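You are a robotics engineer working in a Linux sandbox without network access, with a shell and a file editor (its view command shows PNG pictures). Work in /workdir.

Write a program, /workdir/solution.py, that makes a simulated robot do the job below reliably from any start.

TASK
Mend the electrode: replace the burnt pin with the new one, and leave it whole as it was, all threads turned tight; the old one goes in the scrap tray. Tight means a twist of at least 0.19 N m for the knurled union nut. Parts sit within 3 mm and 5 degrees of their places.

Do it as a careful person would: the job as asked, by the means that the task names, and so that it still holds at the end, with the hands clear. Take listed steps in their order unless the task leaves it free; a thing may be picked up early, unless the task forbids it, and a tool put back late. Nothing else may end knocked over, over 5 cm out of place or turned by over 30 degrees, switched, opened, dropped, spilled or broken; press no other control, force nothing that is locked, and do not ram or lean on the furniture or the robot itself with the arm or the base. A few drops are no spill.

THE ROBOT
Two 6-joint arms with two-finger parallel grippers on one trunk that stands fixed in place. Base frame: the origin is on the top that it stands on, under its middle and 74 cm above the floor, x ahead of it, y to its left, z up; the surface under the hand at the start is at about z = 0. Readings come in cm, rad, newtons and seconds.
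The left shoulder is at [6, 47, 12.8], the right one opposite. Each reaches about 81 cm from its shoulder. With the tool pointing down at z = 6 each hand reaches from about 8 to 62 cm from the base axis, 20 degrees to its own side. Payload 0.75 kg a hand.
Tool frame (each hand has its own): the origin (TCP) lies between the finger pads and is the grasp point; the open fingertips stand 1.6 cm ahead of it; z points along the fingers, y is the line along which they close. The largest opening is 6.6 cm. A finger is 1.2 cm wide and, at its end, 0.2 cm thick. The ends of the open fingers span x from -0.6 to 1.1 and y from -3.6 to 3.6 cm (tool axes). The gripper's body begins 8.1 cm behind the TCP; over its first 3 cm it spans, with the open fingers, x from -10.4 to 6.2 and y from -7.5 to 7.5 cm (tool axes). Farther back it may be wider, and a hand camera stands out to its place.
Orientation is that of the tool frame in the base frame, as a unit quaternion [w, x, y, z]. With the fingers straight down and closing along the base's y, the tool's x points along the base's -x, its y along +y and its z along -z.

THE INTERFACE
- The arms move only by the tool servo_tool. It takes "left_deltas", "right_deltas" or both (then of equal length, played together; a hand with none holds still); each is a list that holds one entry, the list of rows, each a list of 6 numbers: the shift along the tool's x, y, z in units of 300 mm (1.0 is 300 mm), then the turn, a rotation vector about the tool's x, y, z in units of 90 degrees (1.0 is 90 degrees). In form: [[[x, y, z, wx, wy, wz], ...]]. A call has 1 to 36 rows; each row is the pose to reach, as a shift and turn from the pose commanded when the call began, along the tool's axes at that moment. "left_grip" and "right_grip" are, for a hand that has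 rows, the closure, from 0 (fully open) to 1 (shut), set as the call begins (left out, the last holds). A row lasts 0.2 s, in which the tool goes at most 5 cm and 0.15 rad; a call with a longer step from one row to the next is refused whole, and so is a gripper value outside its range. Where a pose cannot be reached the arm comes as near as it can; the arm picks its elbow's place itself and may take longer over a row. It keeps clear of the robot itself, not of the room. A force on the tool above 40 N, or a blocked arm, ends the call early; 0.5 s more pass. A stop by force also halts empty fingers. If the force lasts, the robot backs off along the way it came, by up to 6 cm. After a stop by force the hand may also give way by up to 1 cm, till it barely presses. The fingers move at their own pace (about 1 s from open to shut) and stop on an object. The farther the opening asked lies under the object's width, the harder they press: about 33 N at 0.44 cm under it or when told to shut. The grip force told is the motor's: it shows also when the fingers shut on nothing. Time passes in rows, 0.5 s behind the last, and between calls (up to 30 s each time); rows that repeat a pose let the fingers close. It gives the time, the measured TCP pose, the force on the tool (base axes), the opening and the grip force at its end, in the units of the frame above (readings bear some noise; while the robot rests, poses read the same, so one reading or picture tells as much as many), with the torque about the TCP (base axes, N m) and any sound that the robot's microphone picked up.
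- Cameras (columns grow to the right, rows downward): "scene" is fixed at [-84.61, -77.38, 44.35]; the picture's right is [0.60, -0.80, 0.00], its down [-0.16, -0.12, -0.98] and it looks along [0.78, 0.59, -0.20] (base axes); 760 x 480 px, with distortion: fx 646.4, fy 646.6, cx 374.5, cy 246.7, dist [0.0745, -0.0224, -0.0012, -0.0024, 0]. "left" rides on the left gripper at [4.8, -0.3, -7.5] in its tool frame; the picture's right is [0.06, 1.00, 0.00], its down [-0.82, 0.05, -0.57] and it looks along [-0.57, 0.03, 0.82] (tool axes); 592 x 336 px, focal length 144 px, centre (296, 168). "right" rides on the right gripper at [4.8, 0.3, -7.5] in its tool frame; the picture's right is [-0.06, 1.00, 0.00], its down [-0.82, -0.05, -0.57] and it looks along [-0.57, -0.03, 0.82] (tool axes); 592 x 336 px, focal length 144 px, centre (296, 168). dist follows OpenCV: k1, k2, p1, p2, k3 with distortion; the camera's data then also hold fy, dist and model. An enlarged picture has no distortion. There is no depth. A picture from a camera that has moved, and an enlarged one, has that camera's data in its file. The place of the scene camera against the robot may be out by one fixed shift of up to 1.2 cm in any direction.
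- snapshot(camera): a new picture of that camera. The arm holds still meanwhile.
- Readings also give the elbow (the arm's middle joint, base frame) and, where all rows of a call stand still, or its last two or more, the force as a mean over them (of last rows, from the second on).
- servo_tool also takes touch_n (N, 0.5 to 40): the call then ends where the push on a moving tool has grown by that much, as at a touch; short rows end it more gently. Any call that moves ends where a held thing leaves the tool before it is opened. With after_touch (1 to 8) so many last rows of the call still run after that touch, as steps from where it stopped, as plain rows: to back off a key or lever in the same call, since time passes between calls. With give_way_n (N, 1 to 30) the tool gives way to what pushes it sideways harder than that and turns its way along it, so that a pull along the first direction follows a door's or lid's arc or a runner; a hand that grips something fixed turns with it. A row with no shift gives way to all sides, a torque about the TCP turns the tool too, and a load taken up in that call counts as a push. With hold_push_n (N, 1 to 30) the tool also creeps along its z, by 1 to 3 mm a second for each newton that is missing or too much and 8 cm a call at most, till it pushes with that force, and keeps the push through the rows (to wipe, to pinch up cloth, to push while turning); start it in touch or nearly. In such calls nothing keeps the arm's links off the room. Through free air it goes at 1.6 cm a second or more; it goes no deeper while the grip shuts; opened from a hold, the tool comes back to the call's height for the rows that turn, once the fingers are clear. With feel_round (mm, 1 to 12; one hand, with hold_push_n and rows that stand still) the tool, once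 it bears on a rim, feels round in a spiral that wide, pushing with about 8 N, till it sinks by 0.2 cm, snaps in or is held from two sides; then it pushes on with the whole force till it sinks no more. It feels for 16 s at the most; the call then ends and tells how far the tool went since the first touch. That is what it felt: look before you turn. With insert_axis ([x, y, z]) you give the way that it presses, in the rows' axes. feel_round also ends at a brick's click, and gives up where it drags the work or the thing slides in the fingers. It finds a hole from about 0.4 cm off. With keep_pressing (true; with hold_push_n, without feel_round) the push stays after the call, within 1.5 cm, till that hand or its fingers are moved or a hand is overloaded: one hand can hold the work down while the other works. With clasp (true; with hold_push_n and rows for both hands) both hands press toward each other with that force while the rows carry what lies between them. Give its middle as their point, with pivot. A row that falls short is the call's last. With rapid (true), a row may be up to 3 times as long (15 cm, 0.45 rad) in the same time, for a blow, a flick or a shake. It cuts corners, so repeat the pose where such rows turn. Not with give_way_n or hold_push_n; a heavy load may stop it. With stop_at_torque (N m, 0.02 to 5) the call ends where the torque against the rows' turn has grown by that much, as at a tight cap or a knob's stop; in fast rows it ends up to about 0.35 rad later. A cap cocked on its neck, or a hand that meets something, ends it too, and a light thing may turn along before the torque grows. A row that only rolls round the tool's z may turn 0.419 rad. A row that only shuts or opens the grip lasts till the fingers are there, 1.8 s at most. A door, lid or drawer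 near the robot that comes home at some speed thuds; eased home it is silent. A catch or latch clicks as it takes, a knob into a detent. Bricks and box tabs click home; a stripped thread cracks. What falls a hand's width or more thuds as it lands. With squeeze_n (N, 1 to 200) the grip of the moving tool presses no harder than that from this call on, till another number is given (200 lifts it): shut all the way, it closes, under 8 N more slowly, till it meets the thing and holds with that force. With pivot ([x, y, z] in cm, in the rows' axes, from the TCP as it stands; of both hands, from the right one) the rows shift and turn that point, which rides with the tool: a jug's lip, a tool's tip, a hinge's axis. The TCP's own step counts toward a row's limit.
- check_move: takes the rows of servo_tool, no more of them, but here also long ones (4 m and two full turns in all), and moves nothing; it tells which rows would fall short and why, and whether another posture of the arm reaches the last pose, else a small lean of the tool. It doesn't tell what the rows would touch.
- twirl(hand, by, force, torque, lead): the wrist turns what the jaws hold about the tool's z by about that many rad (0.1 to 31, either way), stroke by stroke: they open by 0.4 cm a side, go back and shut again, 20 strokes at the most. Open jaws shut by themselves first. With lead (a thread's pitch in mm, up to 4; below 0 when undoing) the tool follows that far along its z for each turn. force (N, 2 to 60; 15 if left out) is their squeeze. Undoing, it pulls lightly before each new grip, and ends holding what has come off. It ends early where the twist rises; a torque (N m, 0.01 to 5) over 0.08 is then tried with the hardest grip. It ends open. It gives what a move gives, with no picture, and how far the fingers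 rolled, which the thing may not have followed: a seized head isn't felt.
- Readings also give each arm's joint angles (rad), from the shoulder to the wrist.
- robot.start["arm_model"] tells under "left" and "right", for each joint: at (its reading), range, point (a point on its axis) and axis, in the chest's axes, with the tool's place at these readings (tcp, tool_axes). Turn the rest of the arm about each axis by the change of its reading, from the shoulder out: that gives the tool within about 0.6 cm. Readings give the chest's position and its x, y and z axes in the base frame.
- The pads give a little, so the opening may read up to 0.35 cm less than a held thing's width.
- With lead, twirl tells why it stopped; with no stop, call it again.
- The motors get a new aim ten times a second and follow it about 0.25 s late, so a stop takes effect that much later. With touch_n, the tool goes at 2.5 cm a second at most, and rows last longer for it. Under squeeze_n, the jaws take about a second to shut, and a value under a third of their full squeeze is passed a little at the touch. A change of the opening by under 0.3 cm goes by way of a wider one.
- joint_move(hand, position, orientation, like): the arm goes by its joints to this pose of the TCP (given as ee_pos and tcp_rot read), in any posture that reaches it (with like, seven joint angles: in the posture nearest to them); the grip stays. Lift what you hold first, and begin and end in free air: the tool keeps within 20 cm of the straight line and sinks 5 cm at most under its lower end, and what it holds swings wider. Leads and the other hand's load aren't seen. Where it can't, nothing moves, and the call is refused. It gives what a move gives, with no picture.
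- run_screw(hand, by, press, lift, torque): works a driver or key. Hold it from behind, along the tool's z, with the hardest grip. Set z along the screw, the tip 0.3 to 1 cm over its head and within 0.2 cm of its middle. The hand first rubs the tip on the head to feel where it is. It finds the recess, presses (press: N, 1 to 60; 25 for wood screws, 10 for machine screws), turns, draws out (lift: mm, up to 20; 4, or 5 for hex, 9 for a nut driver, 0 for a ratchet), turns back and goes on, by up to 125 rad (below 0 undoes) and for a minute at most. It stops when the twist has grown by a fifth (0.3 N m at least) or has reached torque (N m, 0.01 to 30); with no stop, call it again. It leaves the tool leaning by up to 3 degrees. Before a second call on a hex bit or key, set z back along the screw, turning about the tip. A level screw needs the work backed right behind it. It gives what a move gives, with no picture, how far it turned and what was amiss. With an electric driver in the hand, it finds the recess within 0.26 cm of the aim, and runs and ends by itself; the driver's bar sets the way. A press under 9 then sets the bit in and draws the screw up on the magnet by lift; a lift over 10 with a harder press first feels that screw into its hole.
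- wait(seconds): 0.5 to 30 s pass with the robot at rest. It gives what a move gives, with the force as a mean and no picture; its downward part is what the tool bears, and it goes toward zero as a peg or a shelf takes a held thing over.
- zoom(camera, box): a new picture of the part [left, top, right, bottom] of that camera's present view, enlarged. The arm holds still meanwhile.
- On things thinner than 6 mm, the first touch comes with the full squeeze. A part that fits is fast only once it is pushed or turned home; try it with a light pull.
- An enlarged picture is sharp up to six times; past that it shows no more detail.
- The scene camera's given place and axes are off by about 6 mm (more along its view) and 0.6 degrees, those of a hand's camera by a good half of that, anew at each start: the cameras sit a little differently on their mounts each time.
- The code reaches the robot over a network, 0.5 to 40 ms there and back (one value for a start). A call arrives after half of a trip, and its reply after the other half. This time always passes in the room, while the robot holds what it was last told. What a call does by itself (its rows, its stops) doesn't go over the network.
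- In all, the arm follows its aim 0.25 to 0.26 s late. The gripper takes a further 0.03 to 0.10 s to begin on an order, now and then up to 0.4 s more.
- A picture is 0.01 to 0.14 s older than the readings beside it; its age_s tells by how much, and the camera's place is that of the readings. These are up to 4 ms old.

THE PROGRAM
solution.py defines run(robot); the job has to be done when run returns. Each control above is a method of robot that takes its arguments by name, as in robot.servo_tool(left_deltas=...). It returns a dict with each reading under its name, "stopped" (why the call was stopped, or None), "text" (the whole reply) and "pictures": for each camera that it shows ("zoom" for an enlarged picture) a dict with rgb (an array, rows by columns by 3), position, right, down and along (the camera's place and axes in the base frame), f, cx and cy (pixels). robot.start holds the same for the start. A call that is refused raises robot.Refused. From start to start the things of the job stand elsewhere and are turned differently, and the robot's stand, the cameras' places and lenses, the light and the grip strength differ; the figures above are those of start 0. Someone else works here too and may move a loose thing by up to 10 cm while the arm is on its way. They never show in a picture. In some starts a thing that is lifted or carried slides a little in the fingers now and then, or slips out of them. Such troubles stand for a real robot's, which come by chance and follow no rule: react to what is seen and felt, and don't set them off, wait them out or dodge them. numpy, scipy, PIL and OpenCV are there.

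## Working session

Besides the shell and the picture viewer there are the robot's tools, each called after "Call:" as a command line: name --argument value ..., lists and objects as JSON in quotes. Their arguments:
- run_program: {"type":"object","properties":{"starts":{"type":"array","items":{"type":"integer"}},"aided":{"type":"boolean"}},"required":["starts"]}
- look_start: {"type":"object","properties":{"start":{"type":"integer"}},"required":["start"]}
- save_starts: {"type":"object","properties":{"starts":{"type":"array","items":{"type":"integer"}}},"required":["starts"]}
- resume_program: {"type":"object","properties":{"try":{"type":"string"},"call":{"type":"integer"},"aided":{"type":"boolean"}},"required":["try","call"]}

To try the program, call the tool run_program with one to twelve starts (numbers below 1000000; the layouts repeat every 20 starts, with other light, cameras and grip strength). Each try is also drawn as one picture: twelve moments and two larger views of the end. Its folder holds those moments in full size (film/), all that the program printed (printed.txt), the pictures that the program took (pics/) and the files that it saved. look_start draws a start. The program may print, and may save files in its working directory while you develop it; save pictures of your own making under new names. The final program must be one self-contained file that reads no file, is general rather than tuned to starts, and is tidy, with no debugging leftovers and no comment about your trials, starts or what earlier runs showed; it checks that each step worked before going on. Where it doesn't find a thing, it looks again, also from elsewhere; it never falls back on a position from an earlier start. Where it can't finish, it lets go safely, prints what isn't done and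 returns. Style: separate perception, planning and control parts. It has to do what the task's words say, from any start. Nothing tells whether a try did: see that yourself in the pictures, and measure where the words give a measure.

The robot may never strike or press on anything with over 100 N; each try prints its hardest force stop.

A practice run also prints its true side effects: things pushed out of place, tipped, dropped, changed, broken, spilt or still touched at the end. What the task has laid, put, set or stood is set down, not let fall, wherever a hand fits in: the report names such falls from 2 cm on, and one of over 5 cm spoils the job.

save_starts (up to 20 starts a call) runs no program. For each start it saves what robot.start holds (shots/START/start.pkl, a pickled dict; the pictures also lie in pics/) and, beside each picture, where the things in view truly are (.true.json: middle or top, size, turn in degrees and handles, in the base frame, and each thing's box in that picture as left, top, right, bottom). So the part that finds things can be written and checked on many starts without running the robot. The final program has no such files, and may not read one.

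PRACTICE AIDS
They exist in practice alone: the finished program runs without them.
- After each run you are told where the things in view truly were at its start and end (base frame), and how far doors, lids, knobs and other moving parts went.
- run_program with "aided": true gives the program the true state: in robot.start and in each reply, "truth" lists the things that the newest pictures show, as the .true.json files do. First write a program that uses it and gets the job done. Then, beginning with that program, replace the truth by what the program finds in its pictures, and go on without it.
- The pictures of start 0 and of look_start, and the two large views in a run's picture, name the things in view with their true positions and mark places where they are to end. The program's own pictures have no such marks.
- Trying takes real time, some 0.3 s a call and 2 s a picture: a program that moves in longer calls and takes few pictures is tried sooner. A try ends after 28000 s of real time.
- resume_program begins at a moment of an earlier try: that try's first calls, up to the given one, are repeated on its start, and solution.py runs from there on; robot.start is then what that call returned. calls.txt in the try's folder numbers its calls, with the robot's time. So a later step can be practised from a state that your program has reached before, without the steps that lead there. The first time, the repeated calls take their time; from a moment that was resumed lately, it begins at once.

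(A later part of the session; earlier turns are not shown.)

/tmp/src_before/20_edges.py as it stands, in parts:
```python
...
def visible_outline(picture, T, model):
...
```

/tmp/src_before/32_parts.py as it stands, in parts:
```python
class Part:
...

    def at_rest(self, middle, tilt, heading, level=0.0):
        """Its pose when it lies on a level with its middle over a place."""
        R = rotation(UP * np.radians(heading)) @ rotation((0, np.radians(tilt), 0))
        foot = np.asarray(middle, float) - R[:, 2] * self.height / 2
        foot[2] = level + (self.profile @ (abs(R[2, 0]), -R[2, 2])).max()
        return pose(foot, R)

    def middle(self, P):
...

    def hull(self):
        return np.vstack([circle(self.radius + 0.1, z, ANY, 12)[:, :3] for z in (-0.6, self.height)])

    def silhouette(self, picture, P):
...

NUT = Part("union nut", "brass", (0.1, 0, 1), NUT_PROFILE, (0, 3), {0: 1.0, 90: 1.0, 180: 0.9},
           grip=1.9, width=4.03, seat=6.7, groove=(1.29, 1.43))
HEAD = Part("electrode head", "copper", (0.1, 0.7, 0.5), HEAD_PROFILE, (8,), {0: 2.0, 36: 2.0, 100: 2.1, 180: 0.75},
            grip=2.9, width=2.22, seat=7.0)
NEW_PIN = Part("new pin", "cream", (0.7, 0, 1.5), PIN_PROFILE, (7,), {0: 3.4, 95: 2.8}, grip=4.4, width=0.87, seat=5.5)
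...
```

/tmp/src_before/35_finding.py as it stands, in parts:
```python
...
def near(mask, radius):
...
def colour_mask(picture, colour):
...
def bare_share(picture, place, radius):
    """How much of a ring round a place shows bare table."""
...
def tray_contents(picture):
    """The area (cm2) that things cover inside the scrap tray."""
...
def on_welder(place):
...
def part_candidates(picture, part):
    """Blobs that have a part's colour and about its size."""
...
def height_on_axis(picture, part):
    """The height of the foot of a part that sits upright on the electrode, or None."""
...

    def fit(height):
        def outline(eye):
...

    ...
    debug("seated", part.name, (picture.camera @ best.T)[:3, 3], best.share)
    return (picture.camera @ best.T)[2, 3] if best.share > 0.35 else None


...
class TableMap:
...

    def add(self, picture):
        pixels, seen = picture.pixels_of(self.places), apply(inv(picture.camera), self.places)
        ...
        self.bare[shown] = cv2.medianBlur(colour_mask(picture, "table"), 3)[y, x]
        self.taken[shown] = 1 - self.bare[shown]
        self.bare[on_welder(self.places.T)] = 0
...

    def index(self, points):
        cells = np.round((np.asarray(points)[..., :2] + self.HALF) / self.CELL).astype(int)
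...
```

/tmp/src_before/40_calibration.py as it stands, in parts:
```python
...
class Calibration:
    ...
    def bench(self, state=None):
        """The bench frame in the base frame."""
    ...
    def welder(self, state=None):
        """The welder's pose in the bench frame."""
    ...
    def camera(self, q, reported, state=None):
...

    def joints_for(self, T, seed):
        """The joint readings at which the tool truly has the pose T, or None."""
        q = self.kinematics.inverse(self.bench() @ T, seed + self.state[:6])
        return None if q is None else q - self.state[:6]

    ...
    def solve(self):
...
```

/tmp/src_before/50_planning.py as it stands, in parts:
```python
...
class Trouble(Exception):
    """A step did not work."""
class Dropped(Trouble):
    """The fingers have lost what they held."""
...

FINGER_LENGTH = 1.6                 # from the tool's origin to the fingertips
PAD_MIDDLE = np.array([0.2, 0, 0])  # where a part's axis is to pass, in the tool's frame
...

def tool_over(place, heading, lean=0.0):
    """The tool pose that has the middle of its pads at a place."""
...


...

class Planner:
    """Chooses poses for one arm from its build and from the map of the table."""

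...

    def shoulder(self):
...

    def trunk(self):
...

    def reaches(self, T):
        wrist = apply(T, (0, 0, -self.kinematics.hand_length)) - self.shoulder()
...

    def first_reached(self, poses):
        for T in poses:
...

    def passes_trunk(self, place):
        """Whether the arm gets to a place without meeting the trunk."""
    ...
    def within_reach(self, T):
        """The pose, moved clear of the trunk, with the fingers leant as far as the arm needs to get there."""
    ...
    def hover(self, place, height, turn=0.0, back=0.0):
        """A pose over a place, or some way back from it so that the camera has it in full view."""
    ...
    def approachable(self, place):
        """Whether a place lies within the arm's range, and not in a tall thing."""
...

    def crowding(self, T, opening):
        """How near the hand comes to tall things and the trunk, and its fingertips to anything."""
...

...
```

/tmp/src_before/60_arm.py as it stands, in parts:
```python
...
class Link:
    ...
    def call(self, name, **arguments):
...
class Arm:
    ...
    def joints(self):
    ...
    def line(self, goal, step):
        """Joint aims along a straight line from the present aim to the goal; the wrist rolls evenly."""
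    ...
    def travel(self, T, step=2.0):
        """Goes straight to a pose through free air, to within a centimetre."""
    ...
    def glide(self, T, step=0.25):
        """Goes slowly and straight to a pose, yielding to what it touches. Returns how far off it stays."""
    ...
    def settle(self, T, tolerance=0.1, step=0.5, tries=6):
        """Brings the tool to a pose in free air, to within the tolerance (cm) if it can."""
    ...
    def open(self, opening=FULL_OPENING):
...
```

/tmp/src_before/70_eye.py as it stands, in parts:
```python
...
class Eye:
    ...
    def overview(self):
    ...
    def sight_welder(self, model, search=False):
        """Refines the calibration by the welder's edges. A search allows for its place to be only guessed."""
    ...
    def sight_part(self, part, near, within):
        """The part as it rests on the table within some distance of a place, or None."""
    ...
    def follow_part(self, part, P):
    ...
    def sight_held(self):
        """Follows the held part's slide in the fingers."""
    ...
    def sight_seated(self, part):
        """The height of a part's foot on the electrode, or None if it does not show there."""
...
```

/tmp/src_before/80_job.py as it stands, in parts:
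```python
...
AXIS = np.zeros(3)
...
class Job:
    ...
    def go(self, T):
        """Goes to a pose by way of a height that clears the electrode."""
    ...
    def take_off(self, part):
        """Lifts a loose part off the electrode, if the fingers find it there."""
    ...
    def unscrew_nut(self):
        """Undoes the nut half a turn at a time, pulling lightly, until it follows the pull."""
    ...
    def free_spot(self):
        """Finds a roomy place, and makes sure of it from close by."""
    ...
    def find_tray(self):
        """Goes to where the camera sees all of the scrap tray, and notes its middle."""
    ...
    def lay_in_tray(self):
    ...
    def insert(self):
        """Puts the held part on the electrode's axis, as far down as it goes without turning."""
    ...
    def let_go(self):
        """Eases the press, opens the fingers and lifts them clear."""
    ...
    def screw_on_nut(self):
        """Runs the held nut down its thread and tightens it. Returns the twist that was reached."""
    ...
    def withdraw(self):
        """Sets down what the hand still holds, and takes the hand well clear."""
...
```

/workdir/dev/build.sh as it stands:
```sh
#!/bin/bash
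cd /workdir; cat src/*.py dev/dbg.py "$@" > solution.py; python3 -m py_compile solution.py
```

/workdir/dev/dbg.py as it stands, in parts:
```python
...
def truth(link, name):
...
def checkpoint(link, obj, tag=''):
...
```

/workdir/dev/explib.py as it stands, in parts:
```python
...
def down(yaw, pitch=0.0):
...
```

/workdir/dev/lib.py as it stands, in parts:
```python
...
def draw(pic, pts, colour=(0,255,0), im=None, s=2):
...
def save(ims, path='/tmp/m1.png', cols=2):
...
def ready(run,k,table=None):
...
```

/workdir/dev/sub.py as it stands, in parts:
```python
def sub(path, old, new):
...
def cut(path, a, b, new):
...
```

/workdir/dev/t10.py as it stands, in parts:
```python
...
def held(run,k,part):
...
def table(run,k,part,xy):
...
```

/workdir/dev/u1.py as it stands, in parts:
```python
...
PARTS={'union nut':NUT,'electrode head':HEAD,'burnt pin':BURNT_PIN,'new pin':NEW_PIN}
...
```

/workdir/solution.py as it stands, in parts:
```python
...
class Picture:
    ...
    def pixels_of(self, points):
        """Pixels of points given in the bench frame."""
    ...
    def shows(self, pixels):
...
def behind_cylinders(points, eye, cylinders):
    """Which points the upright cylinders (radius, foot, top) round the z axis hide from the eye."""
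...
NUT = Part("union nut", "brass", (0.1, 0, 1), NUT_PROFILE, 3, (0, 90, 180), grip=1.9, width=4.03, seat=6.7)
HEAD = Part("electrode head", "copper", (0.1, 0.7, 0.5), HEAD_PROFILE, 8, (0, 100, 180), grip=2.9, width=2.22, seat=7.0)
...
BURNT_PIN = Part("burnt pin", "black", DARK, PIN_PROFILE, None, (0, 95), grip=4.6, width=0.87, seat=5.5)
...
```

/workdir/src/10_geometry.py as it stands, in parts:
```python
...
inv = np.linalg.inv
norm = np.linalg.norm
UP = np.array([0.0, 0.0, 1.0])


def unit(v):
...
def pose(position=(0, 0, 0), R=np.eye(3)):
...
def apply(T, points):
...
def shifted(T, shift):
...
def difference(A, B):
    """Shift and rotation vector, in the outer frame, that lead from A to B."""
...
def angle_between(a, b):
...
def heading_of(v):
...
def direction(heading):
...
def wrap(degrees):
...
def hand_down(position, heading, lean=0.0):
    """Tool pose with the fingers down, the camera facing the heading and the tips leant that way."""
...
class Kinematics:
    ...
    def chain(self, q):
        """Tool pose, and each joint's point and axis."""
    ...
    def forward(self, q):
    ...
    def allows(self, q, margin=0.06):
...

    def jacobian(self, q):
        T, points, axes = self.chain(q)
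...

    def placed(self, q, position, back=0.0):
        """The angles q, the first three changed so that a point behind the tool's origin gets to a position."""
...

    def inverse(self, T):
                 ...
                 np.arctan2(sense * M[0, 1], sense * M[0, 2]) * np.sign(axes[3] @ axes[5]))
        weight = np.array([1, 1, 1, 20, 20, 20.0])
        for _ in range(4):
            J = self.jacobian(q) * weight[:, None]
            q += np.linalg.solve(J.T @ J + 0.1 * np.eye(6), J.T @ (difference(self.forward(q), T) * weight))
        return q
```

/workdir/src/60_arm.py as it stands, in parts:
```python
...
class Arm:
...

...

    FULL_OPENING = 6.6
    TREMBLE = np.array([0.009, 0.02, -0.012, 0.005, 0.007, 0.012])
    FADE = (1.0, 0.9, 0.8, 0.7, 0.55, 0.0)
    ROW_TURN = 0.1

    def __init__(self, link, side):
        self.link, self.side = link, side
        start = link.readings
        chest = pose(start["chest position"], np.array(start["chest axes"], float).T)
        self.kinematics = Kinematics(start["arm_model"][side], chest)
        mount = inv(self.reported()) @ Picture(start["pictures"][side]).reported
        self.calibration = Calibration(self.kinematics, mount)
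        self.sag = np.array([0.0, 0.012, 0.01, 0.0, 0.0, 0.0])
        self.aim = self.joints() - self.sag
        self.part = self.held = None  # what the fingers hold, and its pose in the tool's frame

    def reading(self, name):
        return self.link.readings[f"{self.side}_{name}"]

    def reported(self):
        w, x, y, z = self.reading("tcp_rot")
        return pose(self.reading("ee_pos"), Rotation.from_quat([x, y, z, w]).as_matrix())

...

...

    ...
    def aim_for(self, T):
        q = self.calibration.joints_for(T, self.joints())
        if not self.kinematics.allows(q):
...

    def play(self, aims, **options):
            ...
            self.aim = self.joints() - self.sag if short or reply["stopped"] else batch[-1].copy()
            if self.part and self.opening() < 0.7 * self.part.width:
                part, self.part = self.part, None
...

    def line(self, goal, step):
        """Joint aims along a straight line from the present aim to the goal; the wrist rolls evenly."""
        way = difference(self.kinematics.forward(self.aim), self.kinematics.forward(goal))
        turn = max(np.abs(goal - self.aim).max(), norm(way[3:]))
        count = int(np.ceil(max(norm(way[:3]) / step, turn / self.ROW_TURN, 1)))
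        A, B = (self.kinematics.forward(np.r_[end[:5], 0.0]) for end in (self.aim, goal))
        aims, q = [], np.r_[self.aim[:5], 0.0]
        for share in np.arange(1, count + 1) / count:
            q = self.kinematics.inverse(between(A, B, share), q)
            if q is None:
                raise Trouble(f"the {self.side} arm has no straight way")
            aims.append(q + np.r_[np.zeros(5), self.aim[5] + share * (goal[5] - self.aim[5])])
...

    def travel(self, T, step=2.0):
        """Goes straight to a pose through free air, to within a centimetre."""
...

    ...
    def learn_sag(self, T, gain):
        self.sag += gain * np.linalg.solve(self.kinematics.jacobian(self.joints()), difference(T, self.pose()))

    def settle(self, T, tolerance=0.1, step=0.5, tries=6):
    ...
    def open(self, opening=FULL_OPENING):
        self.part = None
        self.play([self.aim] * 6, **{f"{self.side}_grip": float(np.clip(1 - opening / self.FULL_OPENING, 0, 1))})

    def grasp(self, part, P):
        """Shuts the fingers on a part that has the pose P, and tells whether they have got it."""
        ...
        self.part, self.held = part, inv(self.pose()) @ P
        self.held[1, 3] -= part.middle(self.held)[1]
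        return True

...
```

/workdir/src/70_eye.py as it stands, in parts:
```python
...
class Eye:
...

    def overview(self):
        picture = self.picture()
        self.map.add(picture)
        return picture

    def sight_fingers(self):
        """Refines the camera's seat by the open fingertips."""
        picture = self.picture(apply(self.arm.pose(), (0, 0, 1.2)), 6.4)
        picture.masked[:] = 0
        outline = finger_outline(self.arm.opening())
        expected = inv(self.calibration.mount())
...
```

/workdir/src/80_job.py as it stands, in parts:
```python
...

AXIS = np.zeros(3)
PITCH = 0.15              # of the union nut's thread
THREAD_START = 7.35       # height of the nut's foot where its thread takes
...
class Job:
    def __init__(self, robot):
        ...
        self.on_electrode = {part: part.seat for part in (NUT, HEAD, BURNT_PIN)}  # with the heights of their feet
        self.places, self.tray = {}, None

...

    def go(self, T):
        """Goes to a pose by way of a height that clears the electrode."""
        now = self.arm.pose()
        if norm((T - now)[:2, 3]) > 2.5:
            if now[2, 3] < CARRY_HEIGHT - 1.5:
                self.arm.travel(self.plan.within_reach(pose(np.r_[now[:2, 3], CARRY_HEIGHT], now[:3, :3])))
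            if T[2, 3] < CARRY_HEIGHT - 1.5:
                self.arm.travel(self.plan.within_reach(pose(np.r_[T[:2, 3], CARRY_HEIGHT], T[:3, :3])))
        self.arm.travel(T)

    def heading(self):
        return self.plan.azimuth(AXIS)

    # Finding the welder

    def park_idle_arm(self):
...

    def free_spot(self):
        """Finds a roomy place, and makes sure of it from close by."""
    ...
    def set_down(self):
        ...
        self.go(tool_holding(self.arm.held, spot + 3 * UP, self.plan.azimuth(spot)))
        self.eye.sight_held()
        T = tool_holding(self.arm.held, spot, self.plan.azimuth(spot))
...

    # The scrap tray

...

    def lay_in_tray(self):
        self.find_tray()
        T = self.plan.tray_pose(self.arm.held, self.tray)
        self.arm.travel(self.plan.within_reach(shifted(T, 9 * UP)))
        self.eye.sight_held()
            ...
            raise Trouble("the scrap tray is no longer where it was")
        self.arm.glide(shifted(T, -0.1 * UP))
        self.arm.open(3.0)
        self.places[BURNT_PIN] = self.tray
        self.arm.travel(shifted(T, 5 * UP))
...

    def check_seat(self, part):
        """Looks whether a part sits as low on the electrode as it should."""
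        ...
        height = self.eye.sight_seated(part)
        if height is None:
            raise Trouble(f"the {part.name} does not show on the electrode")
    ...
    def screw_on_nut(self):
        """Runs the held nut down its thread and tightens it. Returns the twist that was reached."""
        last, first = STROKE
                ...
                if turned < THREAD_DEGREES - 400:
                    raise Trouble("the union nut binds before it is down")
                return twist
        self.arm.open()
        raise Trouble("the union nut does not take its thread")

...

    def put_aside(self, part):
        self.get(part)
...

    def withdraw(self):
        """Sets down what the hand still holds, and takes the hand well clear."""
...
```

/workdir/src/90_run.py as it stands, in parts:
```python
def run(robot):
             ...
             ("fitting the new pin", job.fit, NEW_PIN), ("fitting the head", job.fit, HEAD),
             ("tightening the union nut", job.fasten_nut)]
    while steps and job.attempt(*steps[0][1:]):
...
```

```bash
cd /workdir && cat > dev/u5.py <<'EOF'
__name__='x'
exec(open('/workdir/dev/u1.py').read())
import collections
res=collections.defaultdict(list); ims=[]
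def test(run,k,part,key):
    global debug
    p,pic=ready(run,int(k)); log=[]
    def debug(*a): log.append(a)
    height_on_axis(pic,part); a=log[0]
    P=pose(a[2]); shape=part.silhouette(pic,P); col=colour_mask(pic,part.colour)[shape].mean()
    res[key].append('%.1f/%.2f/%.2f'%(a[2][2],a[3],col))
    if len(res[key])==1:
        o,px,_=visible_outline(pic,inv(pic.camera)@P,part.outline); ims.append(draw(pic,px,s=1))
for run in sorted(os.listdir('/workdir/runs')):
    if not re.match('02[01]',run): continue
    t=open('/workdir/runs/%s/out.txt'%run).read()
    for k,name in re.findall(r'pic (\d+) call \d+\nseated (union nut|electrode head|new pin)',t):
        test(run,k,PARTS[name],(name,'present'))
        if name=='new pin': test(run,k,HEAD,('head','absent')); test(run,k,BURNT_PIN,('burnt','on new'))
        if name=='electrode head': test(run,k,NUT,('nut','absent'))
for k in (14,15): test('023_start104',k,NUT,('nut','cocked'))
for k,v in res.items(): print(k,' '.join(v))
save(ims,cols=3)
EOF
python3 dev/u5.py
```

```text
('new pin', 'present') 5.6/0.57/0.51 5.8/0.56/0.46 5.5/0.60/0.50 5.5/0.63/0.52 5.5/0.62/0.50 5.7/0.58/0.48 5.4/0.61/0.52 5.5/0.69/0.55 5.5/0.70/0.56 5.6/0.72/0.57 5.6/0.65/0.48 5.6/0.70/0.52 5.5/0.64/0.52 5.5/0.66/0.52 5.7/0.65/0.50 5.7/0.62/0.50 5.5/0.63/0.51 5.6/0.71/0.52
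('head', 'absent') 6.9/0.51/0.61 7.2/0.44/0.58 7.0/0.47/0.64 6.9/0.43/0.62 6.8/0.51/0.65 6.9/0.36/0.57 7.2/0.47/0.60 7.0/0.50/0.54 6.8/0.40/0.55 6.7/0.37/0.55 7.6/0.42/0.57 6.9/0.43/0.54 6.7/0.48/0.63 6.8/0.47/0.62 6.9/0.39/0.55 7.3/0.43/0.51 6.9/0.42/0.59 7.4/0.45/0.52
('burnt', 'on new') 5.7/0.98/0.03 5.6/0.98/0.05 5.7/0.98/0.03 5.5/1.00/0.02 5.6/0.98/0.02 5.6/0.97/0.03 5.7/1.00/0.01 5.5/0.98/0.02 5.5/0.91/0.02 5.7/0.97/0.01 5.5/1.00/0.02 5.6/0.97/0.02 5.5/0.98/0.01 5.5/1.00/0.01 5.6/0.97/0.03 5.6/1.00/0.04 5.7/1.00/0.02 5.7/0.98/0.02
('electrode head', 'present') 7.0/0.94/0.83 7.0/0.89/0.83 7.1/0.90/0.83 7.0/0.89/0.83 7.1/0.87/0.83 7.0/0.92/0.83 7.0/0.78/0.82 6.9/0.71/0.83 7.0/0.79/0.83 7.0/0.85/0.83 7.0/0.87/0.83 7.1/0.87/0.83 7.0/0.84/0.83 7.0/0.82/0.83 7.0/0.91/0.83 6.9/0.87/0.83
('nut', 'absent') 6.8/0.44/0.00 7.7/0.37/0.00 7.1/0.43/0.00 6.4/0.33/0.00 6.6/0.39/0.00 6.4/0.39/0.00 6.6/0.38/0.00 6.6/0.25/0.00 7.2/0.43/0.00 6.4/0.30/0.00 6.4/0.40/0.00 6.4/0.38/0.00 7.6/0.42/0.00 6.5/0.30/0.00 7.2/0.45/0.00 6.4/0.38/0.00
('union nut', 'present') 6.7/0.90/0.51 6.7/0.87/0.54 6.6/0.84/0.53 6.7/0.93/0.52 6.7/0.81/0.53 6.7/0.84/0.53 6.7/0.75/0.52 6.6/0.71/0.55 6.6/0.77/0.54 6.6/0.87/0.54 6.7/0.82/0.53 6.7/0.83/0.52 6.6/0.82/0.53 6.6/0.78/0.54 6.7/0.85/0.53 6.7/0.78/0.52
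('nut', 'cocked') 7.9/0.86/0.58 8.0/0.69/0.64
```

View /tmp/m1.png

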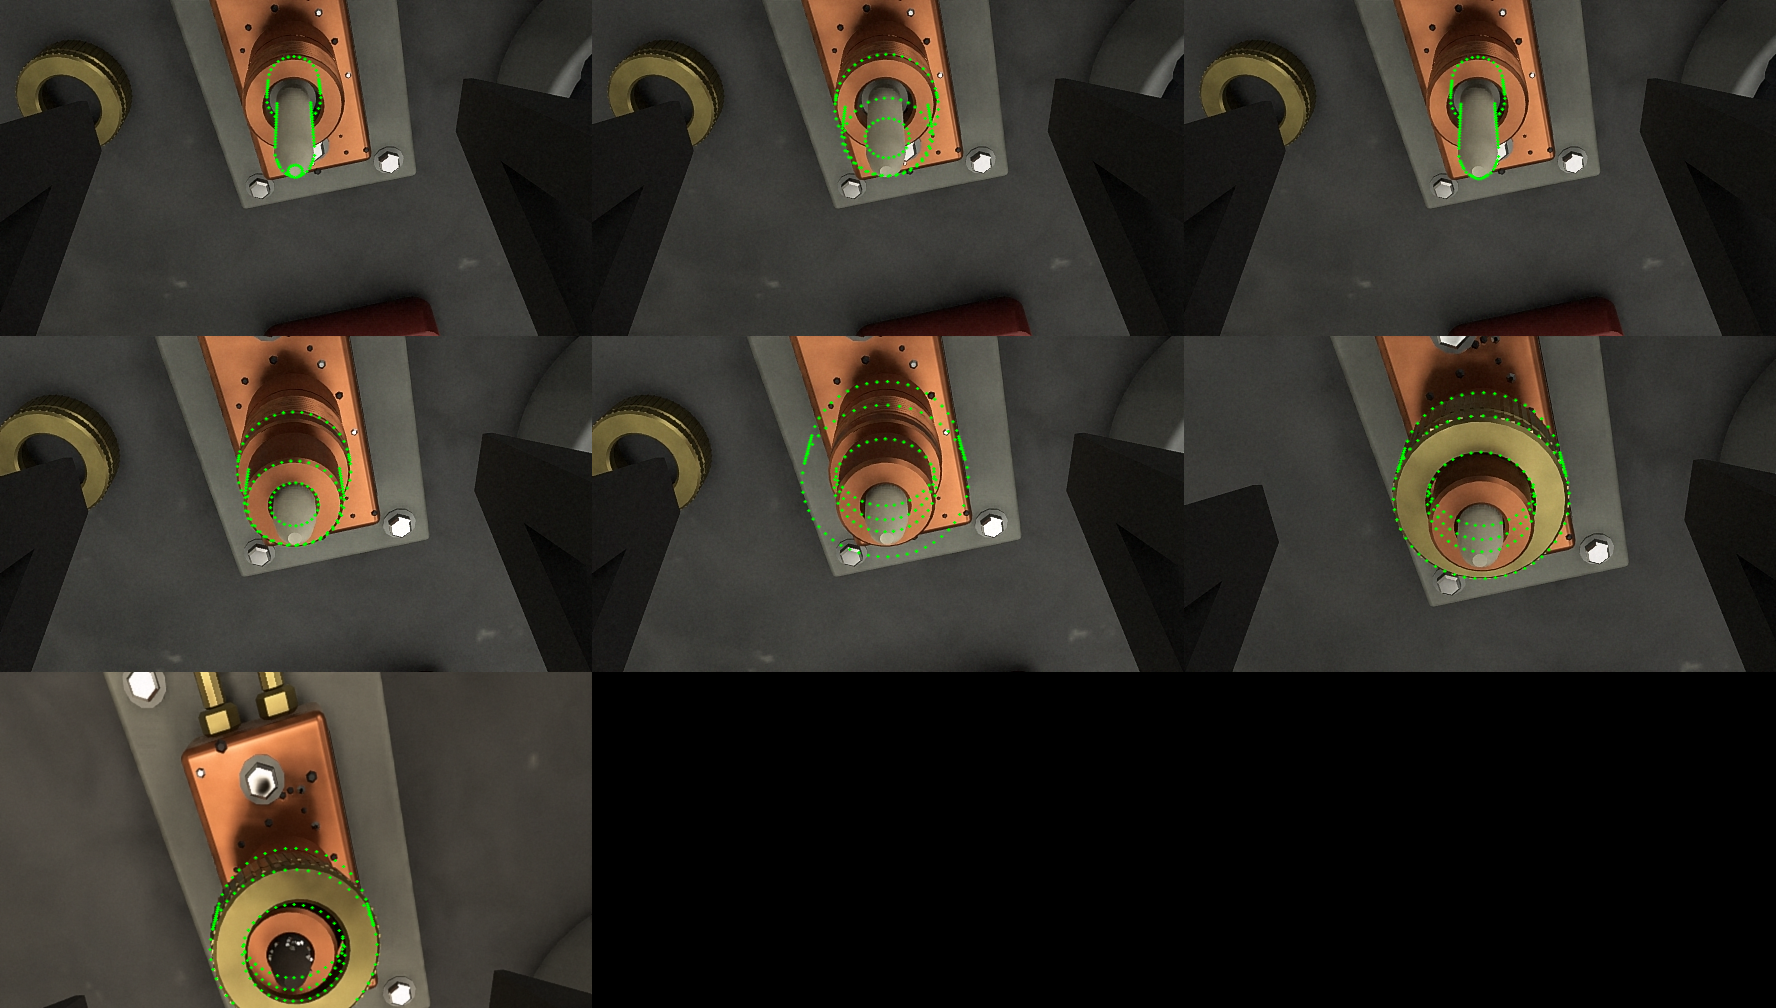

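```bash
cd /workdir && python3 - <<'EOF'
exec(open('/workdir/dev/sub.py').read())
# ---- parts
sub('32_parts.py', '''    def hull(self):''', '''    def depth(self, axis):
        """How far the part reaches below the middle of its foot when its axis has that direction."""
        return (self.profile @ (norm(axis[:2]), -axis[2])).max()

    def diameter(self, height):
        return 2 * self.CELL * (np.flatnonzero(self.section[int(height / self.CELL) + 4]).max() + 2)

    def hull(self):''')
sub('32_parts.py', "foot[2] = level + (self.profile @ (abs(R[2, 0]), -R[2, 2])).max()", "foot[2] = self.depth(R[:, 2])")
sub('32_parts.py', '''    def at_rest(self, middle, tilt, heading, level=0.0):
        """Its pose when it lies on a level with its middle over a place."""''', '''    def at_rest(self, middle, tilt, heading):
        """Its pose when it lies on the table with its middle over a place."""''')
sub('32_parts.py', "{0: 1.0, 90: 1.0, 180: 0.9}", "{0: 1.1, 90: 1.1, 180: 0.9}")
sub('32_parts.py', "100: 2.1,", "100: 2.2,")
sub('35_finding.py', "if best.share > 0.35 else None", "if best.share > (0.45 if part is NEW_PIN else 0.6) else None")
cut('35_finding.py', '    def add(self, picture):', '        self.taken[shown]', '''    def add(self, picture, left_out=False):
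        """Takes in a wide picture; the pixels that are left out count as bare table."""
        pixels, seen = picture.pixels_of(self.places), apply(inv(picture.camera), self.places)
        shown = picture.shows(pixels) & (seen[:, 2] > 1) & (norm(seen, axis=1) < 2.2 * picture.camera[2, 3])
        shown &= ~behind_cylinders(self.places, picture.camera[:3, 3], [(2.6, 0, 11.5)])
        x, y = np.round(pixels[shown]).astype(int).T
        self.bare[shown] = cv2.medianBlur(colour_mask(picture, "table") | left_out, 3)[y, x]
''')
sub('35_finding.py','''    def index(self, points):''','''    def room_at(self, points):
        return self.room[self.index(points)]

    def index(self, points):''')
sub('70_eye.py', '''    def overview(self):
        picture = self.picture()
        self.map.add(picture)
        return picture
''', '''    def overview(self):
        picture = self.picture()
        self.map.add(picture)
        return picture

    def map_round(self, part, P):
        """Maps what lies round a part, without the part itself."""
        picture = self.picture()
        self.map.add(picture, near(part.silhouette(picture, P), 2))
''')
# ---- calibration
cut('40_calibration.py', '    def joints_for(self, T, seed):', '        return None if q is None', '''    def joints_for(self, T):
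        """The joint readings at which the tool truly has the pose T, or None."""
        q = self.kinematics.inverse(self.bench() @ T)
''')
# ---- arm
sub('60_arm.py', 'self.calibration.joints_for(T, self.joints())', 'self.calibration.joints_for(T)')
cut('60_arm.py', '    def line(self, goal, step):', '    def travel(', '''    def line(self, goal, step):
        """Joint aims that take the tool straight from the present aim to the goal, while the wrist turns evenly."""
        start, end = (self.kinematics.forward(q)[:3, 3] for q in (self.aim, goal))
        count = int(np.ceil(max(norm(end - start) / step, np.abs(goal - self.aim).sum() / self.ROW_TURN, 1)))
        aims = [self.kinematics.placed(self.aim + share * (goal - self.aim), start + share * (end - start))
                for share in np.arange(1, count + 1) / count]
        if any(aim is None for aim in aims):
            raise Trouble(f"the {self.side} arm has no straight way")
        return aims

''')
sub('60_arm.py', 'ROW_TURN = 0.1\n', 'ROW_TURN = 0.13\n')
sub('60_arm.py', '''        self.sag += gain * np.linalg.solve(self.kinematics.jacobian(self.joints()), difference(T, self.pose()))
''', '''        self.sag += gain * self.kinematics.step(self.joints(), difference(T, self.pose()), damping=2.0)
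''')
cut('10_geometry.py', '''        weight = np.array([1, 1, 1, 20, 20, 20.0])
        for _ in range(4):''', None, '''        for _ in range(4):
            q += self.step(q, difference(self.forward(q), T), damping=0.1)
        return q
''')
cut('10_geometry.py', '    def jacobian(self, q):', '    def placed(', '''    def step(self, q, change, damping):
        """The change of the angles q that shifts and turns the tool by a little."""
        T, points, axes = self.chain(q)
        weight = np.array([1, 1, 1, 20, 20, 20.0])
        J = np.c_[np.cross(axes, T[:3, 3] - points), axes] * weight
        return np.linalg.solve(J @ J.T + damping * np.eye(6), J @ (change * weight))

''')
sub('60_arm.py', '''        self.part = self.held = None  # what the fingers hold, and its pose in the tool's frame
''', '''        self.part = self.held = self.width = None  # what the fingers hold, its pose in the tool's frame and its width
''')
sub('60_arm.py', 'self.opening() < 0.7 * self.part.width', 'self.opening() < 0.7 * self.width')
cut('60_arm.py', '    def grasp(self, part, P):', '        self.held[1, 3] -=', '''    def grasp(self, part, P, upright=True):
        """Shuts the fingers on a part that has the pose P, and tells whether they have got it."""
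        before = self.opening()
        self.open(0.0)
        debug("shut", self.opening())
        if self.opening() < 0.6 or (upright and abs(self.opening() - part.width) > 0.15 + 0.05 * part.width):
            self.open(before)
            return False
        self.part, self.held, self.width = part, inv(self.pose()) @ P, self.opening()
''')
sub('60_arm.py', '''    FULL_OPENING = 6.6
''', '')
s=open('/workdir/src/60_arm.py').read().replace('self.FULL_OPENING','FULL_OPENING'); open('/workdir/src/60_arm.py','w').write(s)

# ---- planning
cut('50_planning.py', 'FINGER_LENGTH = 1.6', 'def tool_over(', '''FULL_OPENING = 6.6
PAD_MIDDLE = np.array([0.2, 0, 0])   # where an upright part's axis is to pass, in the tool's frame
PAD_END = np.array([0.35, 0, 1.0])   # where the axis of a part that is to be turned is to pass
BODY = np.array([(x, y, z) for x, half in ((-10.4, 3), (-7, 4), (-3, 7.5), (0, 7.5), (3, 7.5), (6.2, 4))
                 for y in np.linspace(-half, half, 5) for z in (-8.3, -11)]
                + [(x, y, z) for x in (-3, 3) for y in (-3, 3) for z in (-16, -22)])
CARRY_HEIGHT = 16.0                  # of the tool; whatever it holds then clears the electrode
SAFE_HEIGHT = 31.0                   # of the tool; it then clears all that stands on the table
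LEANS = sorted(range(-30, 60, 3), key=abs)  # of the fingers, away from the shoulder
LEAN_BACK, LEAN_OUT = -35, 53        # the most that the hand can lean with its fingertips on the table


def fingertips(T, opening):
    return apply(T, [(x, side * (opening / 2 + 0.1), 1.6) for side in (-1, 1) for x in (-0.15, 0.86)])


def tip_height(T):
    return fingertips(T, 0)[:, 2].min()


''')
sub('50_planning.py', '''class Planner:
''', '''def tool_setting(part, held, place, heading, lean):
    """The tool pose that rests a held part, or else the fingertips, on the level of a place, with the part over it."""
    T = hand_down(AXIS, heading, lean)
    P = T @ held
    lowest = min(P[2, 3] - part.depth(P[:3, 2]), tip_height(T) - 0.05)
    return shifted(T, place - np.r_[part.middle(P)[:2], lowest])


def held_axis(held, lean):
    """The direction of a held part's axis when the hand has that lean and the heading zero."""
    return hand_down(AXIS, 0, lean)[:3, :3] @ held[:3, 2]


def turns_needed(tilt):
    """How often a part with that tilt has to be taken up and tipped to stand upright."""
    return np.ceil(tilt / 100)


def best_rest(part, held):
    """The tilt nearest to upright at which a held part can be laid down, and the hand's lean for it."""
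    leans = np.arange(LEAN_BACK, LEAN_OUT + 1)
    tilts = np.array([angle_between(held_axis(held, lean), UP) for lean in leans])
    options = [(turns_needed(rest) + miss / 20 + abs(lean) / 500 + 9 * (miss > 14), rest, lean)
               for rest in part.rests for miss, lean in zip(np.abs(tilts - rest), leans)]
    return min(options)[1:]


@dataclass
class Grasp:
    """The tool's pose and the fingers' opening to take a part, and whether it can then go into the welder."""
    T: np.ndarray
    opening: float
    upright: bool


@dataclass
class Placing:
    """A place on the table, and the hand's heading and lean to set a part down there."""
    place: np.ndarray
    heading: float
    lean: float


class Planner:
''')
cut('50_planning.py', '    def reaches(self, T):', '    def first_reached', '''    def joints(self, T):
        """The joint angles for a pose that lies well within the arm's reach, or None."""
        wrist = apply(T, (0, 0, -self.kinematics.hand_length)) - self.shoulder()
        if 14 < norm(wrist[:2]) and norm(wrist) < 0.975 * self.kinematics.reach:
            q = self.calibration.joints_for(T)
            return q if self.kinematics.allows(q, 0.1) else None
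        return None

    def reaches(self, T):
        return self.joints(T) is not None

''')
cut('50_planning.py', '    def crowding(self, T, opening):', None, '''    def crowding(self, T):
        """How near the hand's body comes to tall things, the trunk, the electrode and, low down, to anything."""
        body = apply(T, BODY)
        from_tall = self.map.room_from_tall[self.map.index(body)] + 0.2 * np.maximum(body[:, 2] - 9, 0)
        from_trunk = norm((body - self.trunk())[:, :2], axis=1)
        from_electrode = np.maximum(norm(body[:, :2], axis=1) - 1, body[:, 2] - 10)
        from_things = np.maximum(self.map.room_at(body), body[:, 2] - 4.5)
        return max(0, 1 - from_tall.min(), 5 - from_trunk.min(), 2 - from_electrode.min(), 2 - from_things.min())

    def awkwardness(self, T):
        """What speaks against working at a pose and just over it: crowding, and a wrist that is nearly straight."""
        q = self.joints(T)
        if q is None or not self.reaches(shifted(T, 3 * UP)) or not self.passes_trunk(T[:3, 3]):
            return np.inf
        return self.crowding(T) + 10 * max(0, 0.28 - abs(q[4]))

    def grasps(self, part, sighting):
        """All the ways to take a resting part, each with what speaks against it."""
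        P, tilt, azimuth = sighting.pose, sighting.tilt, self.azimuth(sighting.pose[:3, 3])
        lying = 0 < tilt < 180
        for step in range(0, 360, 90 if lying else 15):
            heading = step + (heading_of(P[:3, 2]) if lying else azimuth)
            end_on = lying and step % 180 != 0
            height = part.height / 2 if end_on else part.rests[tilt]
            width = part.height if end_on else part.diameter(height)
            for lean in (0, LEAN_BACK, -18, 12, 24, 36):
                upright = tilt == 0 and lean == 0
                if upright:
                    T = tool_over(apply(P, UP * part.grip), heading)
                else:
                    T = hand_down(apply(P, UP * height), heading, lean) @ pose(-PAD_END)
                    T = shifted(T, UP * max(0, 0.15 - tip_height(T)))
                cost = self.awkwardness(T) + abs(wrap(heading - azimuth)) / 150 + abs(lean) / 60 + 2 * end_on
                if cost < np.inf and not upright and part is not BURNT_PIN:
                    cost += 2 + 2 * turns_needed(best_rest(part, inv(T) @ P)[0])
                for opening in np.minimum((FULL_OPENING, width + 2, width + 1), FULL_OPENING):
                    room = self.map.room_at(fingertips(T, opening)).min() if tip_height(T) < 2.3 else 1.0
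                    yield cost + 5 * max(0, 1 - room) + 1.2 / (opening - width), Grasp(T, opening, upright)

    def grasp(self, part, sighting, failed):
        """The best way to take a resting part; poses that have failed are shunned."""
        def repeats(T):
            return sum(norm(difference(T, other) * (1, 1, 1, 4, 4, 4)) < 1.5 for other in failed)

        cost, grasp = min(((cost + 1.5 * repeats(grasp.T), grasp) for cost, grasp in self.grasps(part, sighting)),
                          key=lambda option: option[0])
        debug("grasp", cost, grasp.T[:3, 3], "turn", wrap(heading_of(grasp.T[:3, 1]) - 90 - self.azimuth(grasp.T[:3, 3])), "lean", angle_between(grasp.T[:3, 2], -UP) * np.sign(-grasp.T[2, 0]), "open", grasp.opening)
        if cost == np.inf:
            raise Trouble(f"the {part.name} is out of the arm's reach")
        return grasp

    def spots(self):
        """Roomy places on the table with what speaks against them; the best, near the welder, come first."""
        places, room, room_from_tall = self.map.places, self.map.room, self.map.room_from_tall
        from_shoulder, from_trunk = (norm((places - point)[:, :2], axis=1) for point in (self.shoulder(), self.trunk()))
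        usable = (from_shoulder > 22) & (from_shoulder < 51) & (from_trunk > 14) & (places % 1 == 0).all(1)
        usable &= (places[:, 0] > self.trunk()[0] + 4) & (room > 2.8) & (room_from_tall > 5)
        cost = 0.08 * norm(places, axis=1) - np.minimum(room, 6) - 0.3 * np.minimum(room_from_tall, 13)
        cost -= 0.1 * np.minimum(places[:, 0] - self.trunk()[0], 14)
        return [(cost[k], places[k]) for k in np.flatnonzero(usable)[np.argsort(cost[usable])]]

    def drawback(self, part, held, placing, rest):
        """What speaks against a placing, and against tipping the part from there if it is not yet upright."""
        poses = [tool_setting(part, held, placing.place, placing.heading, placing.lean)]
        poses += [hand_down(placing.place + 1.5 * UP, self.azimuth(placing.place), LEAN_BACK)] * (rest != 0)
        if self.map.room_at(placing.place) < 2.8 or max(self.crowding(T) for T in poses) > 0.5:
            return np.inf
        return sum(self.awkwardness(T) for T in poses)

    def placing(self, part, held):
        """Where and how to set a held part down, as nearly upright as it goes and with its top outward, or None."""
        rest, lean = best_rest(part, held)
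        turn = np.clip(-heading_of(held_axis(held, lean)), -150, 150) if 0 < rest < 180 else 0
        least, best = np.inf, None
        for cost, place in self.spots():
            if cost >= least:
                break
            placing = Placing(place, self.azimuth(place) + turn, lean)
            cost += 3 * self.drawback(part, held, placing, rest)
            if cost < least:
                least, best = cost, placing
        debug("placing", rest, lean, turn, least, best)
        return best

    def tray_pose(self, held, tray):
        """The tool pose that puts a pin on the tray's floor, leaning at least so far that it will lie down inside."""
        heading = self.azimuth(tray)
        for lean in range(0, 58, 3):
            for short in (0.3, 1.3) if 41 < angle_between(held_axis(held, lean), UP) else ():
                T = tool_setting(BURNT_PIN, held, tray - short * direction(heading) + 0.4 * UP, heading, lean)
                if self.reaches(shifted(T, 4 * UP)):
                    return T
        raise Trouble("the scrap tray is out of the arm's reach")
''')
sub('10_geometry.py', 'UP = np.array([0.0, 0.0, 1.0])\n', 'UP = np.array([0.0, 0.0, 1.0])\nAXIS = np.zeros(3)  # the origin of the bench frame: the table under the electrode\n')
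sub('80_job.py', 'AXIS = np.zeros(3)\n', '')

# ---- job
sub('80_job.py', 'self.places, self.tray = {}, None', 'self.places, self.tray, self.failed_grasps = {}, None, []')
cut('80_job.py', '    def go(self, T):', '    def heading(self):', '''    def go(self, T):
        """Goes to a pose by way of a height that clears the electrode, with the fingers down on the way."""
        now = self.arm.pose()
        if norm((T - now)[:2, 3]) > 2.5 or angle_between(T[:3, 2], now[:3, 2]) > 20:
            for end in (now, T):
                if end[2, 3] < CARRY_HEIGHT - 1.5:
                    over = hand_down(np.r_[end[:2, 3], CARRY_HEIGHT], heading_of(end[:3, 1]) - 90)
                    self.arm.travel(self.plan.within_reach(over))
        self.arm.travel(T)

''')
sub('80_job.py', '''    # Finding the welder
''', '''    def lookouts(self):
        """Poses from which the camera sees the table, one part after the other."""
        heading = self.heading()
        for along, across, turn in ((-6, 0, 0), (-16, 0, 0), (-8, 3, 70), (-8, 0, -70), (6, 0, 0), (-24, -8, -60),
                                    (-14, 0, 150), (10, -6, -50)):
            yield self.plan.hover(along * direction(heading) + across * direction(heading + 90), 24, turn)

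    # Finding the welder
''')
cut('80_job.py', '    def free_spot(self):', '    # The scrap tray', '''    def find_room(self, part, held):
        """A placing for a part that is, or will be, held in that way. Looks round the table if need be."""
        for lookout in self.lookouts():
            placing = self.plan.placing(part, held)
            if placing:
                return placing
            self.go(lookout)
            self.eye.overview()
        raise Trouble("there is no room on the table")

    def lower_onto(self, T):
        """Glides down to a pose, and on till the hand bears on something. Returns the pose of that touch."""
        for depth in (0.35, 0.8, 1.3):
            if self.arm.glide(shifted(T, -depth * UP))[2] > 0.2:
                return pose(np.r_[T[:2, 3], self.arm.pose()[2, 3]], T[:3, :3])
        raise Trouble("the hand did not feel the table")

    def set_down(self):
        """Sets the held part on the table, as nearly upright as the hand can turn it."""
        part = self.arm.part
        placing = self.find_room(part, self.arm.held)
        self.go(self.plan.hover(placing.place, CARRY_HEIGHT, back=4))
        self.eye.overview()
        self.eye.sight_held()
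        if self.plan.drawback(part, self.arm.held, placing, 0) == np.inf:
            raise Trouble("the place on the table is not free")
        T = tool_setting(part, self.arm.held, placing.place, placing.heading, placing.lean)
        self.go(shifted(T, 3 * UP))
        if bare_share(self.eye.picture(), placing.place, 2.6) < 0.85:
            raise Trouble("the place on the table is no longer free")
        self.arm.settle(shifted(T, 1.2 * UP), 0.25)
        T = self.lower_onto(T)
        self.arm.glide(T)
        self.arm.open()
        self.places[part] = placing.place
        self.arm.glide(shifted(T, (max(part.height, 2 * part.radius) - tip_height(T) + 1.2) * UP), 0.5)

    # Finding and fetching loose parts

    def search(self, part):
        """Looks for a part on the table: first where it was, then from place after place."""
        known = [self.plan.hover(self.places[part], CARRY_HEIGHT + 1, back=1)] if part in self.places else []
        for lookout in known + list(self.lookouts()):
            self.go(lookout)
            candidates = [blob for blob in part_candidates(self.eye.overview(), part)
                          if self.plan.approachable(blob.place) and not on_welder(blob.place)]
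            for blob in sorted(candidates, key=lambda blob: -blob.area)[:3]:
                self.go(self.plan.hover(blob.place, CARRY_HEIGHT + 1, back=1))
                sighting = self.eye.sight_part(part, blob.place, 2.5)
                if sighting:
                    self.places[part] = part.middle(sighting.pose)
                    return sighting
        raise Trouble(f"the {part.name} was not found")

    def pick_up(self, part, P, grasp):
        """Takes a resting part, looking again at each stage of the way down."""
        T, top = grasp.T, P[2, 3] + part.depth(-P[:3, 2])
        high, low = top + 1.2 - tip_height(T), max(0, 1.3 - tip_height(T))
        self.go(self.plan.within_reach(shifted(T, (high + 2) * UP)))
        self.arm.open(grasp.opening)
        for rise, tolerance in ((high, 0.25), (low, 0.12)):
            self.arm.settle(shifted(T, rise * UP), tolerance)
            now = self.eye.follow_part(part, P)
            if now is None:
                raise Trouble(f"the {part.name} is no longer where it was")
            shift = (part.middle(now) - part.middle(P)) * (1, 1, 0)
            T, P = shifted(T, shift), shifted(P, shift)
        if norm((T - self.arm.pose())[:2, 3]) > 0.2:
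            self.arm.settle(shifted(T, low * UP))
        if not grasp.upright and low > 0.6:
            touch = self.lower_onto(shifted(T, -tip_height(T) * UP))
            debug("touch", tip_height(touch))
            T, P = shifted(T, tip_height(touch) * UP), shifted(P, tip_height(touch) * UP)
        if low > 0:
            self.arm.glide(T)
        if not self.arm.grasp(part, P, grasp.upright):
            self.arm.glide(shifted(T, high * UP), 0.5)
            raise Trouble(f"the fingers did not get the {part.name}")
        self.arm.glide(shifted(T, 1.5 * UP), 0.5)

    def take_from_table(self, part):
        """Finds a part and picks it up. Tells whether the hand holds it upright."""
        sighting = self.search(part)
        self.eye.map_round(part, sighting.pose)
        grasp = self.plan.grasp(part, sighting, self.failed_grasps)
        if not grasp.upright and part is not BURNT_PIN:
            self.find_room(part, inv(grasp.T) @ sighting.pose)
        self.failed_grasps.append(grasp.T)
        self.pick_up(part, sighting.pose, grasp)
        self.failed_grasps.pop()
        return grasp.upright

    def fetch(self, part):
        """Takes a part from the table, upright. One that has fallen over is stood up first, a turn at a time."""
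        for _ in range(6):
            if self.take_from_table(part):
                return
            self.set_down()
        raise Trouble(f"the {part.name} could not be stood up")

''')
cut('80_job.py', '    def lay_in_tray(self):', '        self.eye.sight_held()', '''    def lay_in_tray(self):
        T = self.plan.tray_pose(self.arm.held, self.tray)
        self.go(self.plan.within_reach(shifted(T, (CARRY_HEIGHT - 1 - T[2, 3]) * UP)))
''')
sub('80_job.py', '''        self.arm.glide(shifted(T, -0.1 * UP))
        self.arm.open(3.0)
''', '''        self.arm.glide(shifted(T, -0.1 * UP))
        self.arm.open(self.arm.width + 2)
''')
cut('80_job.py', '    def check_seat(self, part):', '        if height is None:', '''    def look_at_electrode(self, part):
        """The height of a part's foot on the electrode, or None if it does not show there."""
        self.arm.open()
        self.go(self.plan.hover(AXIS, 15, back=2.5))
        self.eye.sight_welder(welder_outline)
        return self.eye.sight_seated(part)

    def check_seat(self, part):
        """Looks whether a part sits as low on the electrode as it should."""
        height = self.look_at_electrode(part)
''')
cut('80_job.py', '    def put_aside(self, part):', '    def withdraw(self):', '''    def clear_electrode_of(self, part):
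        """Takes a part into the hand if it sits on the electrode."""
        if part in self.on_electrode:
            self.unscrew_nut() if part is NUT else self.take_off(part)

    def put_aside(self, part):
        self.clear_electrode_of(part)
        if self.arm.part:
            self.set_down()
        self.search(part)

    def tray_is_filled(self):
        self.find_tray()
        contents = tray_contents(self.eye.picture(self.tray, 20))
        debug("contents", contents)
        return contents > 1.5

    def scrap_burnt_pin(self):
        if self.tray_is_filled() and BURNT_PIN in self.places and not self.arm.part:
            return
        self.clear_electrode_of(BURNT_PIN)
        if not self.arm.part:
            self.take_from_table(BURNT_PIN)
        self.lay_in_tray()
        if not self.tray_is_filled():
            raise Trouble("the burnt pin does not show in the scrap tray")

    def fit(self, part):
        """Puts a part on the electrode. If a try has failed, the next begins from the table again."""
        self.clear_electrode_of(part)
        if self.arm.part:
            self.set_down()
        self.fetch(part)
        self.insert()
        self.screw_on_nut() if part is NUT else self.let_go()
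        self.check_seat(part)

    def look_after(self, drop):
        """Finds out whether a part that has slipped out of the fingers has fallen onto the electrode."""
        height = self.look_at_electrode(drop.part)
        self.on_electrode.pop(drop.part, None)
        self.places[drop.part] = drop.place
        if height is not None:
            self.on_electrode[drop.part] = height

    def attempt(self, step, *arguments):
        """Does a step, beginning it anew from what is then found if something goes wrong. Tells whether it worked."""
        drop = None
        for _ in range(8):
            try:
                if self.arm.part in self.on_electrode:
                    self.arm.open()
                if drop:
                    self.look_after(drop)
                    drop = None
                step(*arguments)
                return True
            except Trouble as trouble:
                print(f"Trouble: {trouble}.")
                debug("TROUBLE", trouble, self.link.readings['time'])
                drop = trouble if isinstance(trouble, Dropped) else drop
        return False

''')
sub('80_job.py', '''                    raise Trouble("the union nut binds before it is down")
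                return twist
''', '''                    raise Trouble("the union nut binds before it is down")
                print(f"The union nut is tight: the wrist read {twist:.2f} N m.")
                return
''')
sub('80_job.py', 'tightens it. Returns the twist that was reached."""', 'tightens it."""')
sub('90_run.py', '("tightening the union nut", job.fasten_nut)', '("tightening the union nut", job.fit, NUT)')
EOF
dev/build.sh && grep -n "FINGER_LENGTH\|HAND_HULL\|Arm.FULL\|jacobian\|note_drop\|free_spot" solution.py
```

```text
(no output)
```

```bash
cd /workdir && sed -i 's/if norm((T - now)\[:2, 3\]) > 2.5 or/if norm((T - now)[:2, 3]) > 2 or/' src/80_job.py && cat > dev/y2.py <<'EOF'
def run(robot):
    job = Job(robot); arm, eye, plan = job.arm, job.eye, job.plan
    rng = np.random.default_rng(int(abs(robot.start['right_joint angles'][1]) * 1e6) + int(robot.start['pictures']['scene']['rgb'].sum()))
    for s in (job.park_idle_arm, job.find_welder, job.calibrate): s()
    names = {NUT: 'knurled union nut', HEAD: 'electrode head', BURNT_PIN: 'burnt pin', NEW_PIN: 'new pin'}
    def stand(part):
        job.clear_electrode_of(part)
        if arm.part: job.set_down()
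        job.fetch(part); job.set_down(); job.search(part)
    for part in (NUT, HEAD, BURNT_PIN, NEW_PIN):
        try:
            job.clear_electrode_of(part)
            if not arm.part: job.fetch(part)
            for _ in range(50):
                place = rng.uniform(7, 14) * direction(rng.uniform(-180, 60))
                if eye.map.room_at(place) > 3 and eye.map.room_from_tall[eye.map.index(place)] > 6 and norm((place - plan.trunk())[:2]) > 14: break
            job.go(plan.within_reach(tool_over(place + rng.uniform(10, 14) * UP, plan.azimuth(place) + rng.uniform(-60, 60), rng.uniform(5, 35))))
            arm.open()
            drop = Dropped(part, arm.pose()[:3, 3])
        except Dropped as t:
            debug('TROUBLE', t); drop = t
        except Trouble as t:
            debug('TROUBLE', t); print('setup', t); break
        job.link.call('wait', seconds=2)
        job.look_after(drop)
        checkpoint(job.link, job, 'dropped ' + part.name)
        t0 = job.link.readings['time']; a = truth(job.link, names[part])
        ok = job.attempt(job.scrap_burnt_pin) if part is BURNT_PIN else job.attempt(stand, part)
        b = truth(job.link, names[part])
        debug('RESULT', part.name, ok, round(job.link.readings['time'] - t0), b and (b['centre'], b['tilt'])); print('RESULT', part.name, ok, round(job.link.readings['time'] - t0), b and b['tilt'])
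        if arm.part or part in job.on_electrode: break
    job.attempt(job.withdraw)
EOF
dev/build.sh dev/y2.py
```

```text
(no output)
```

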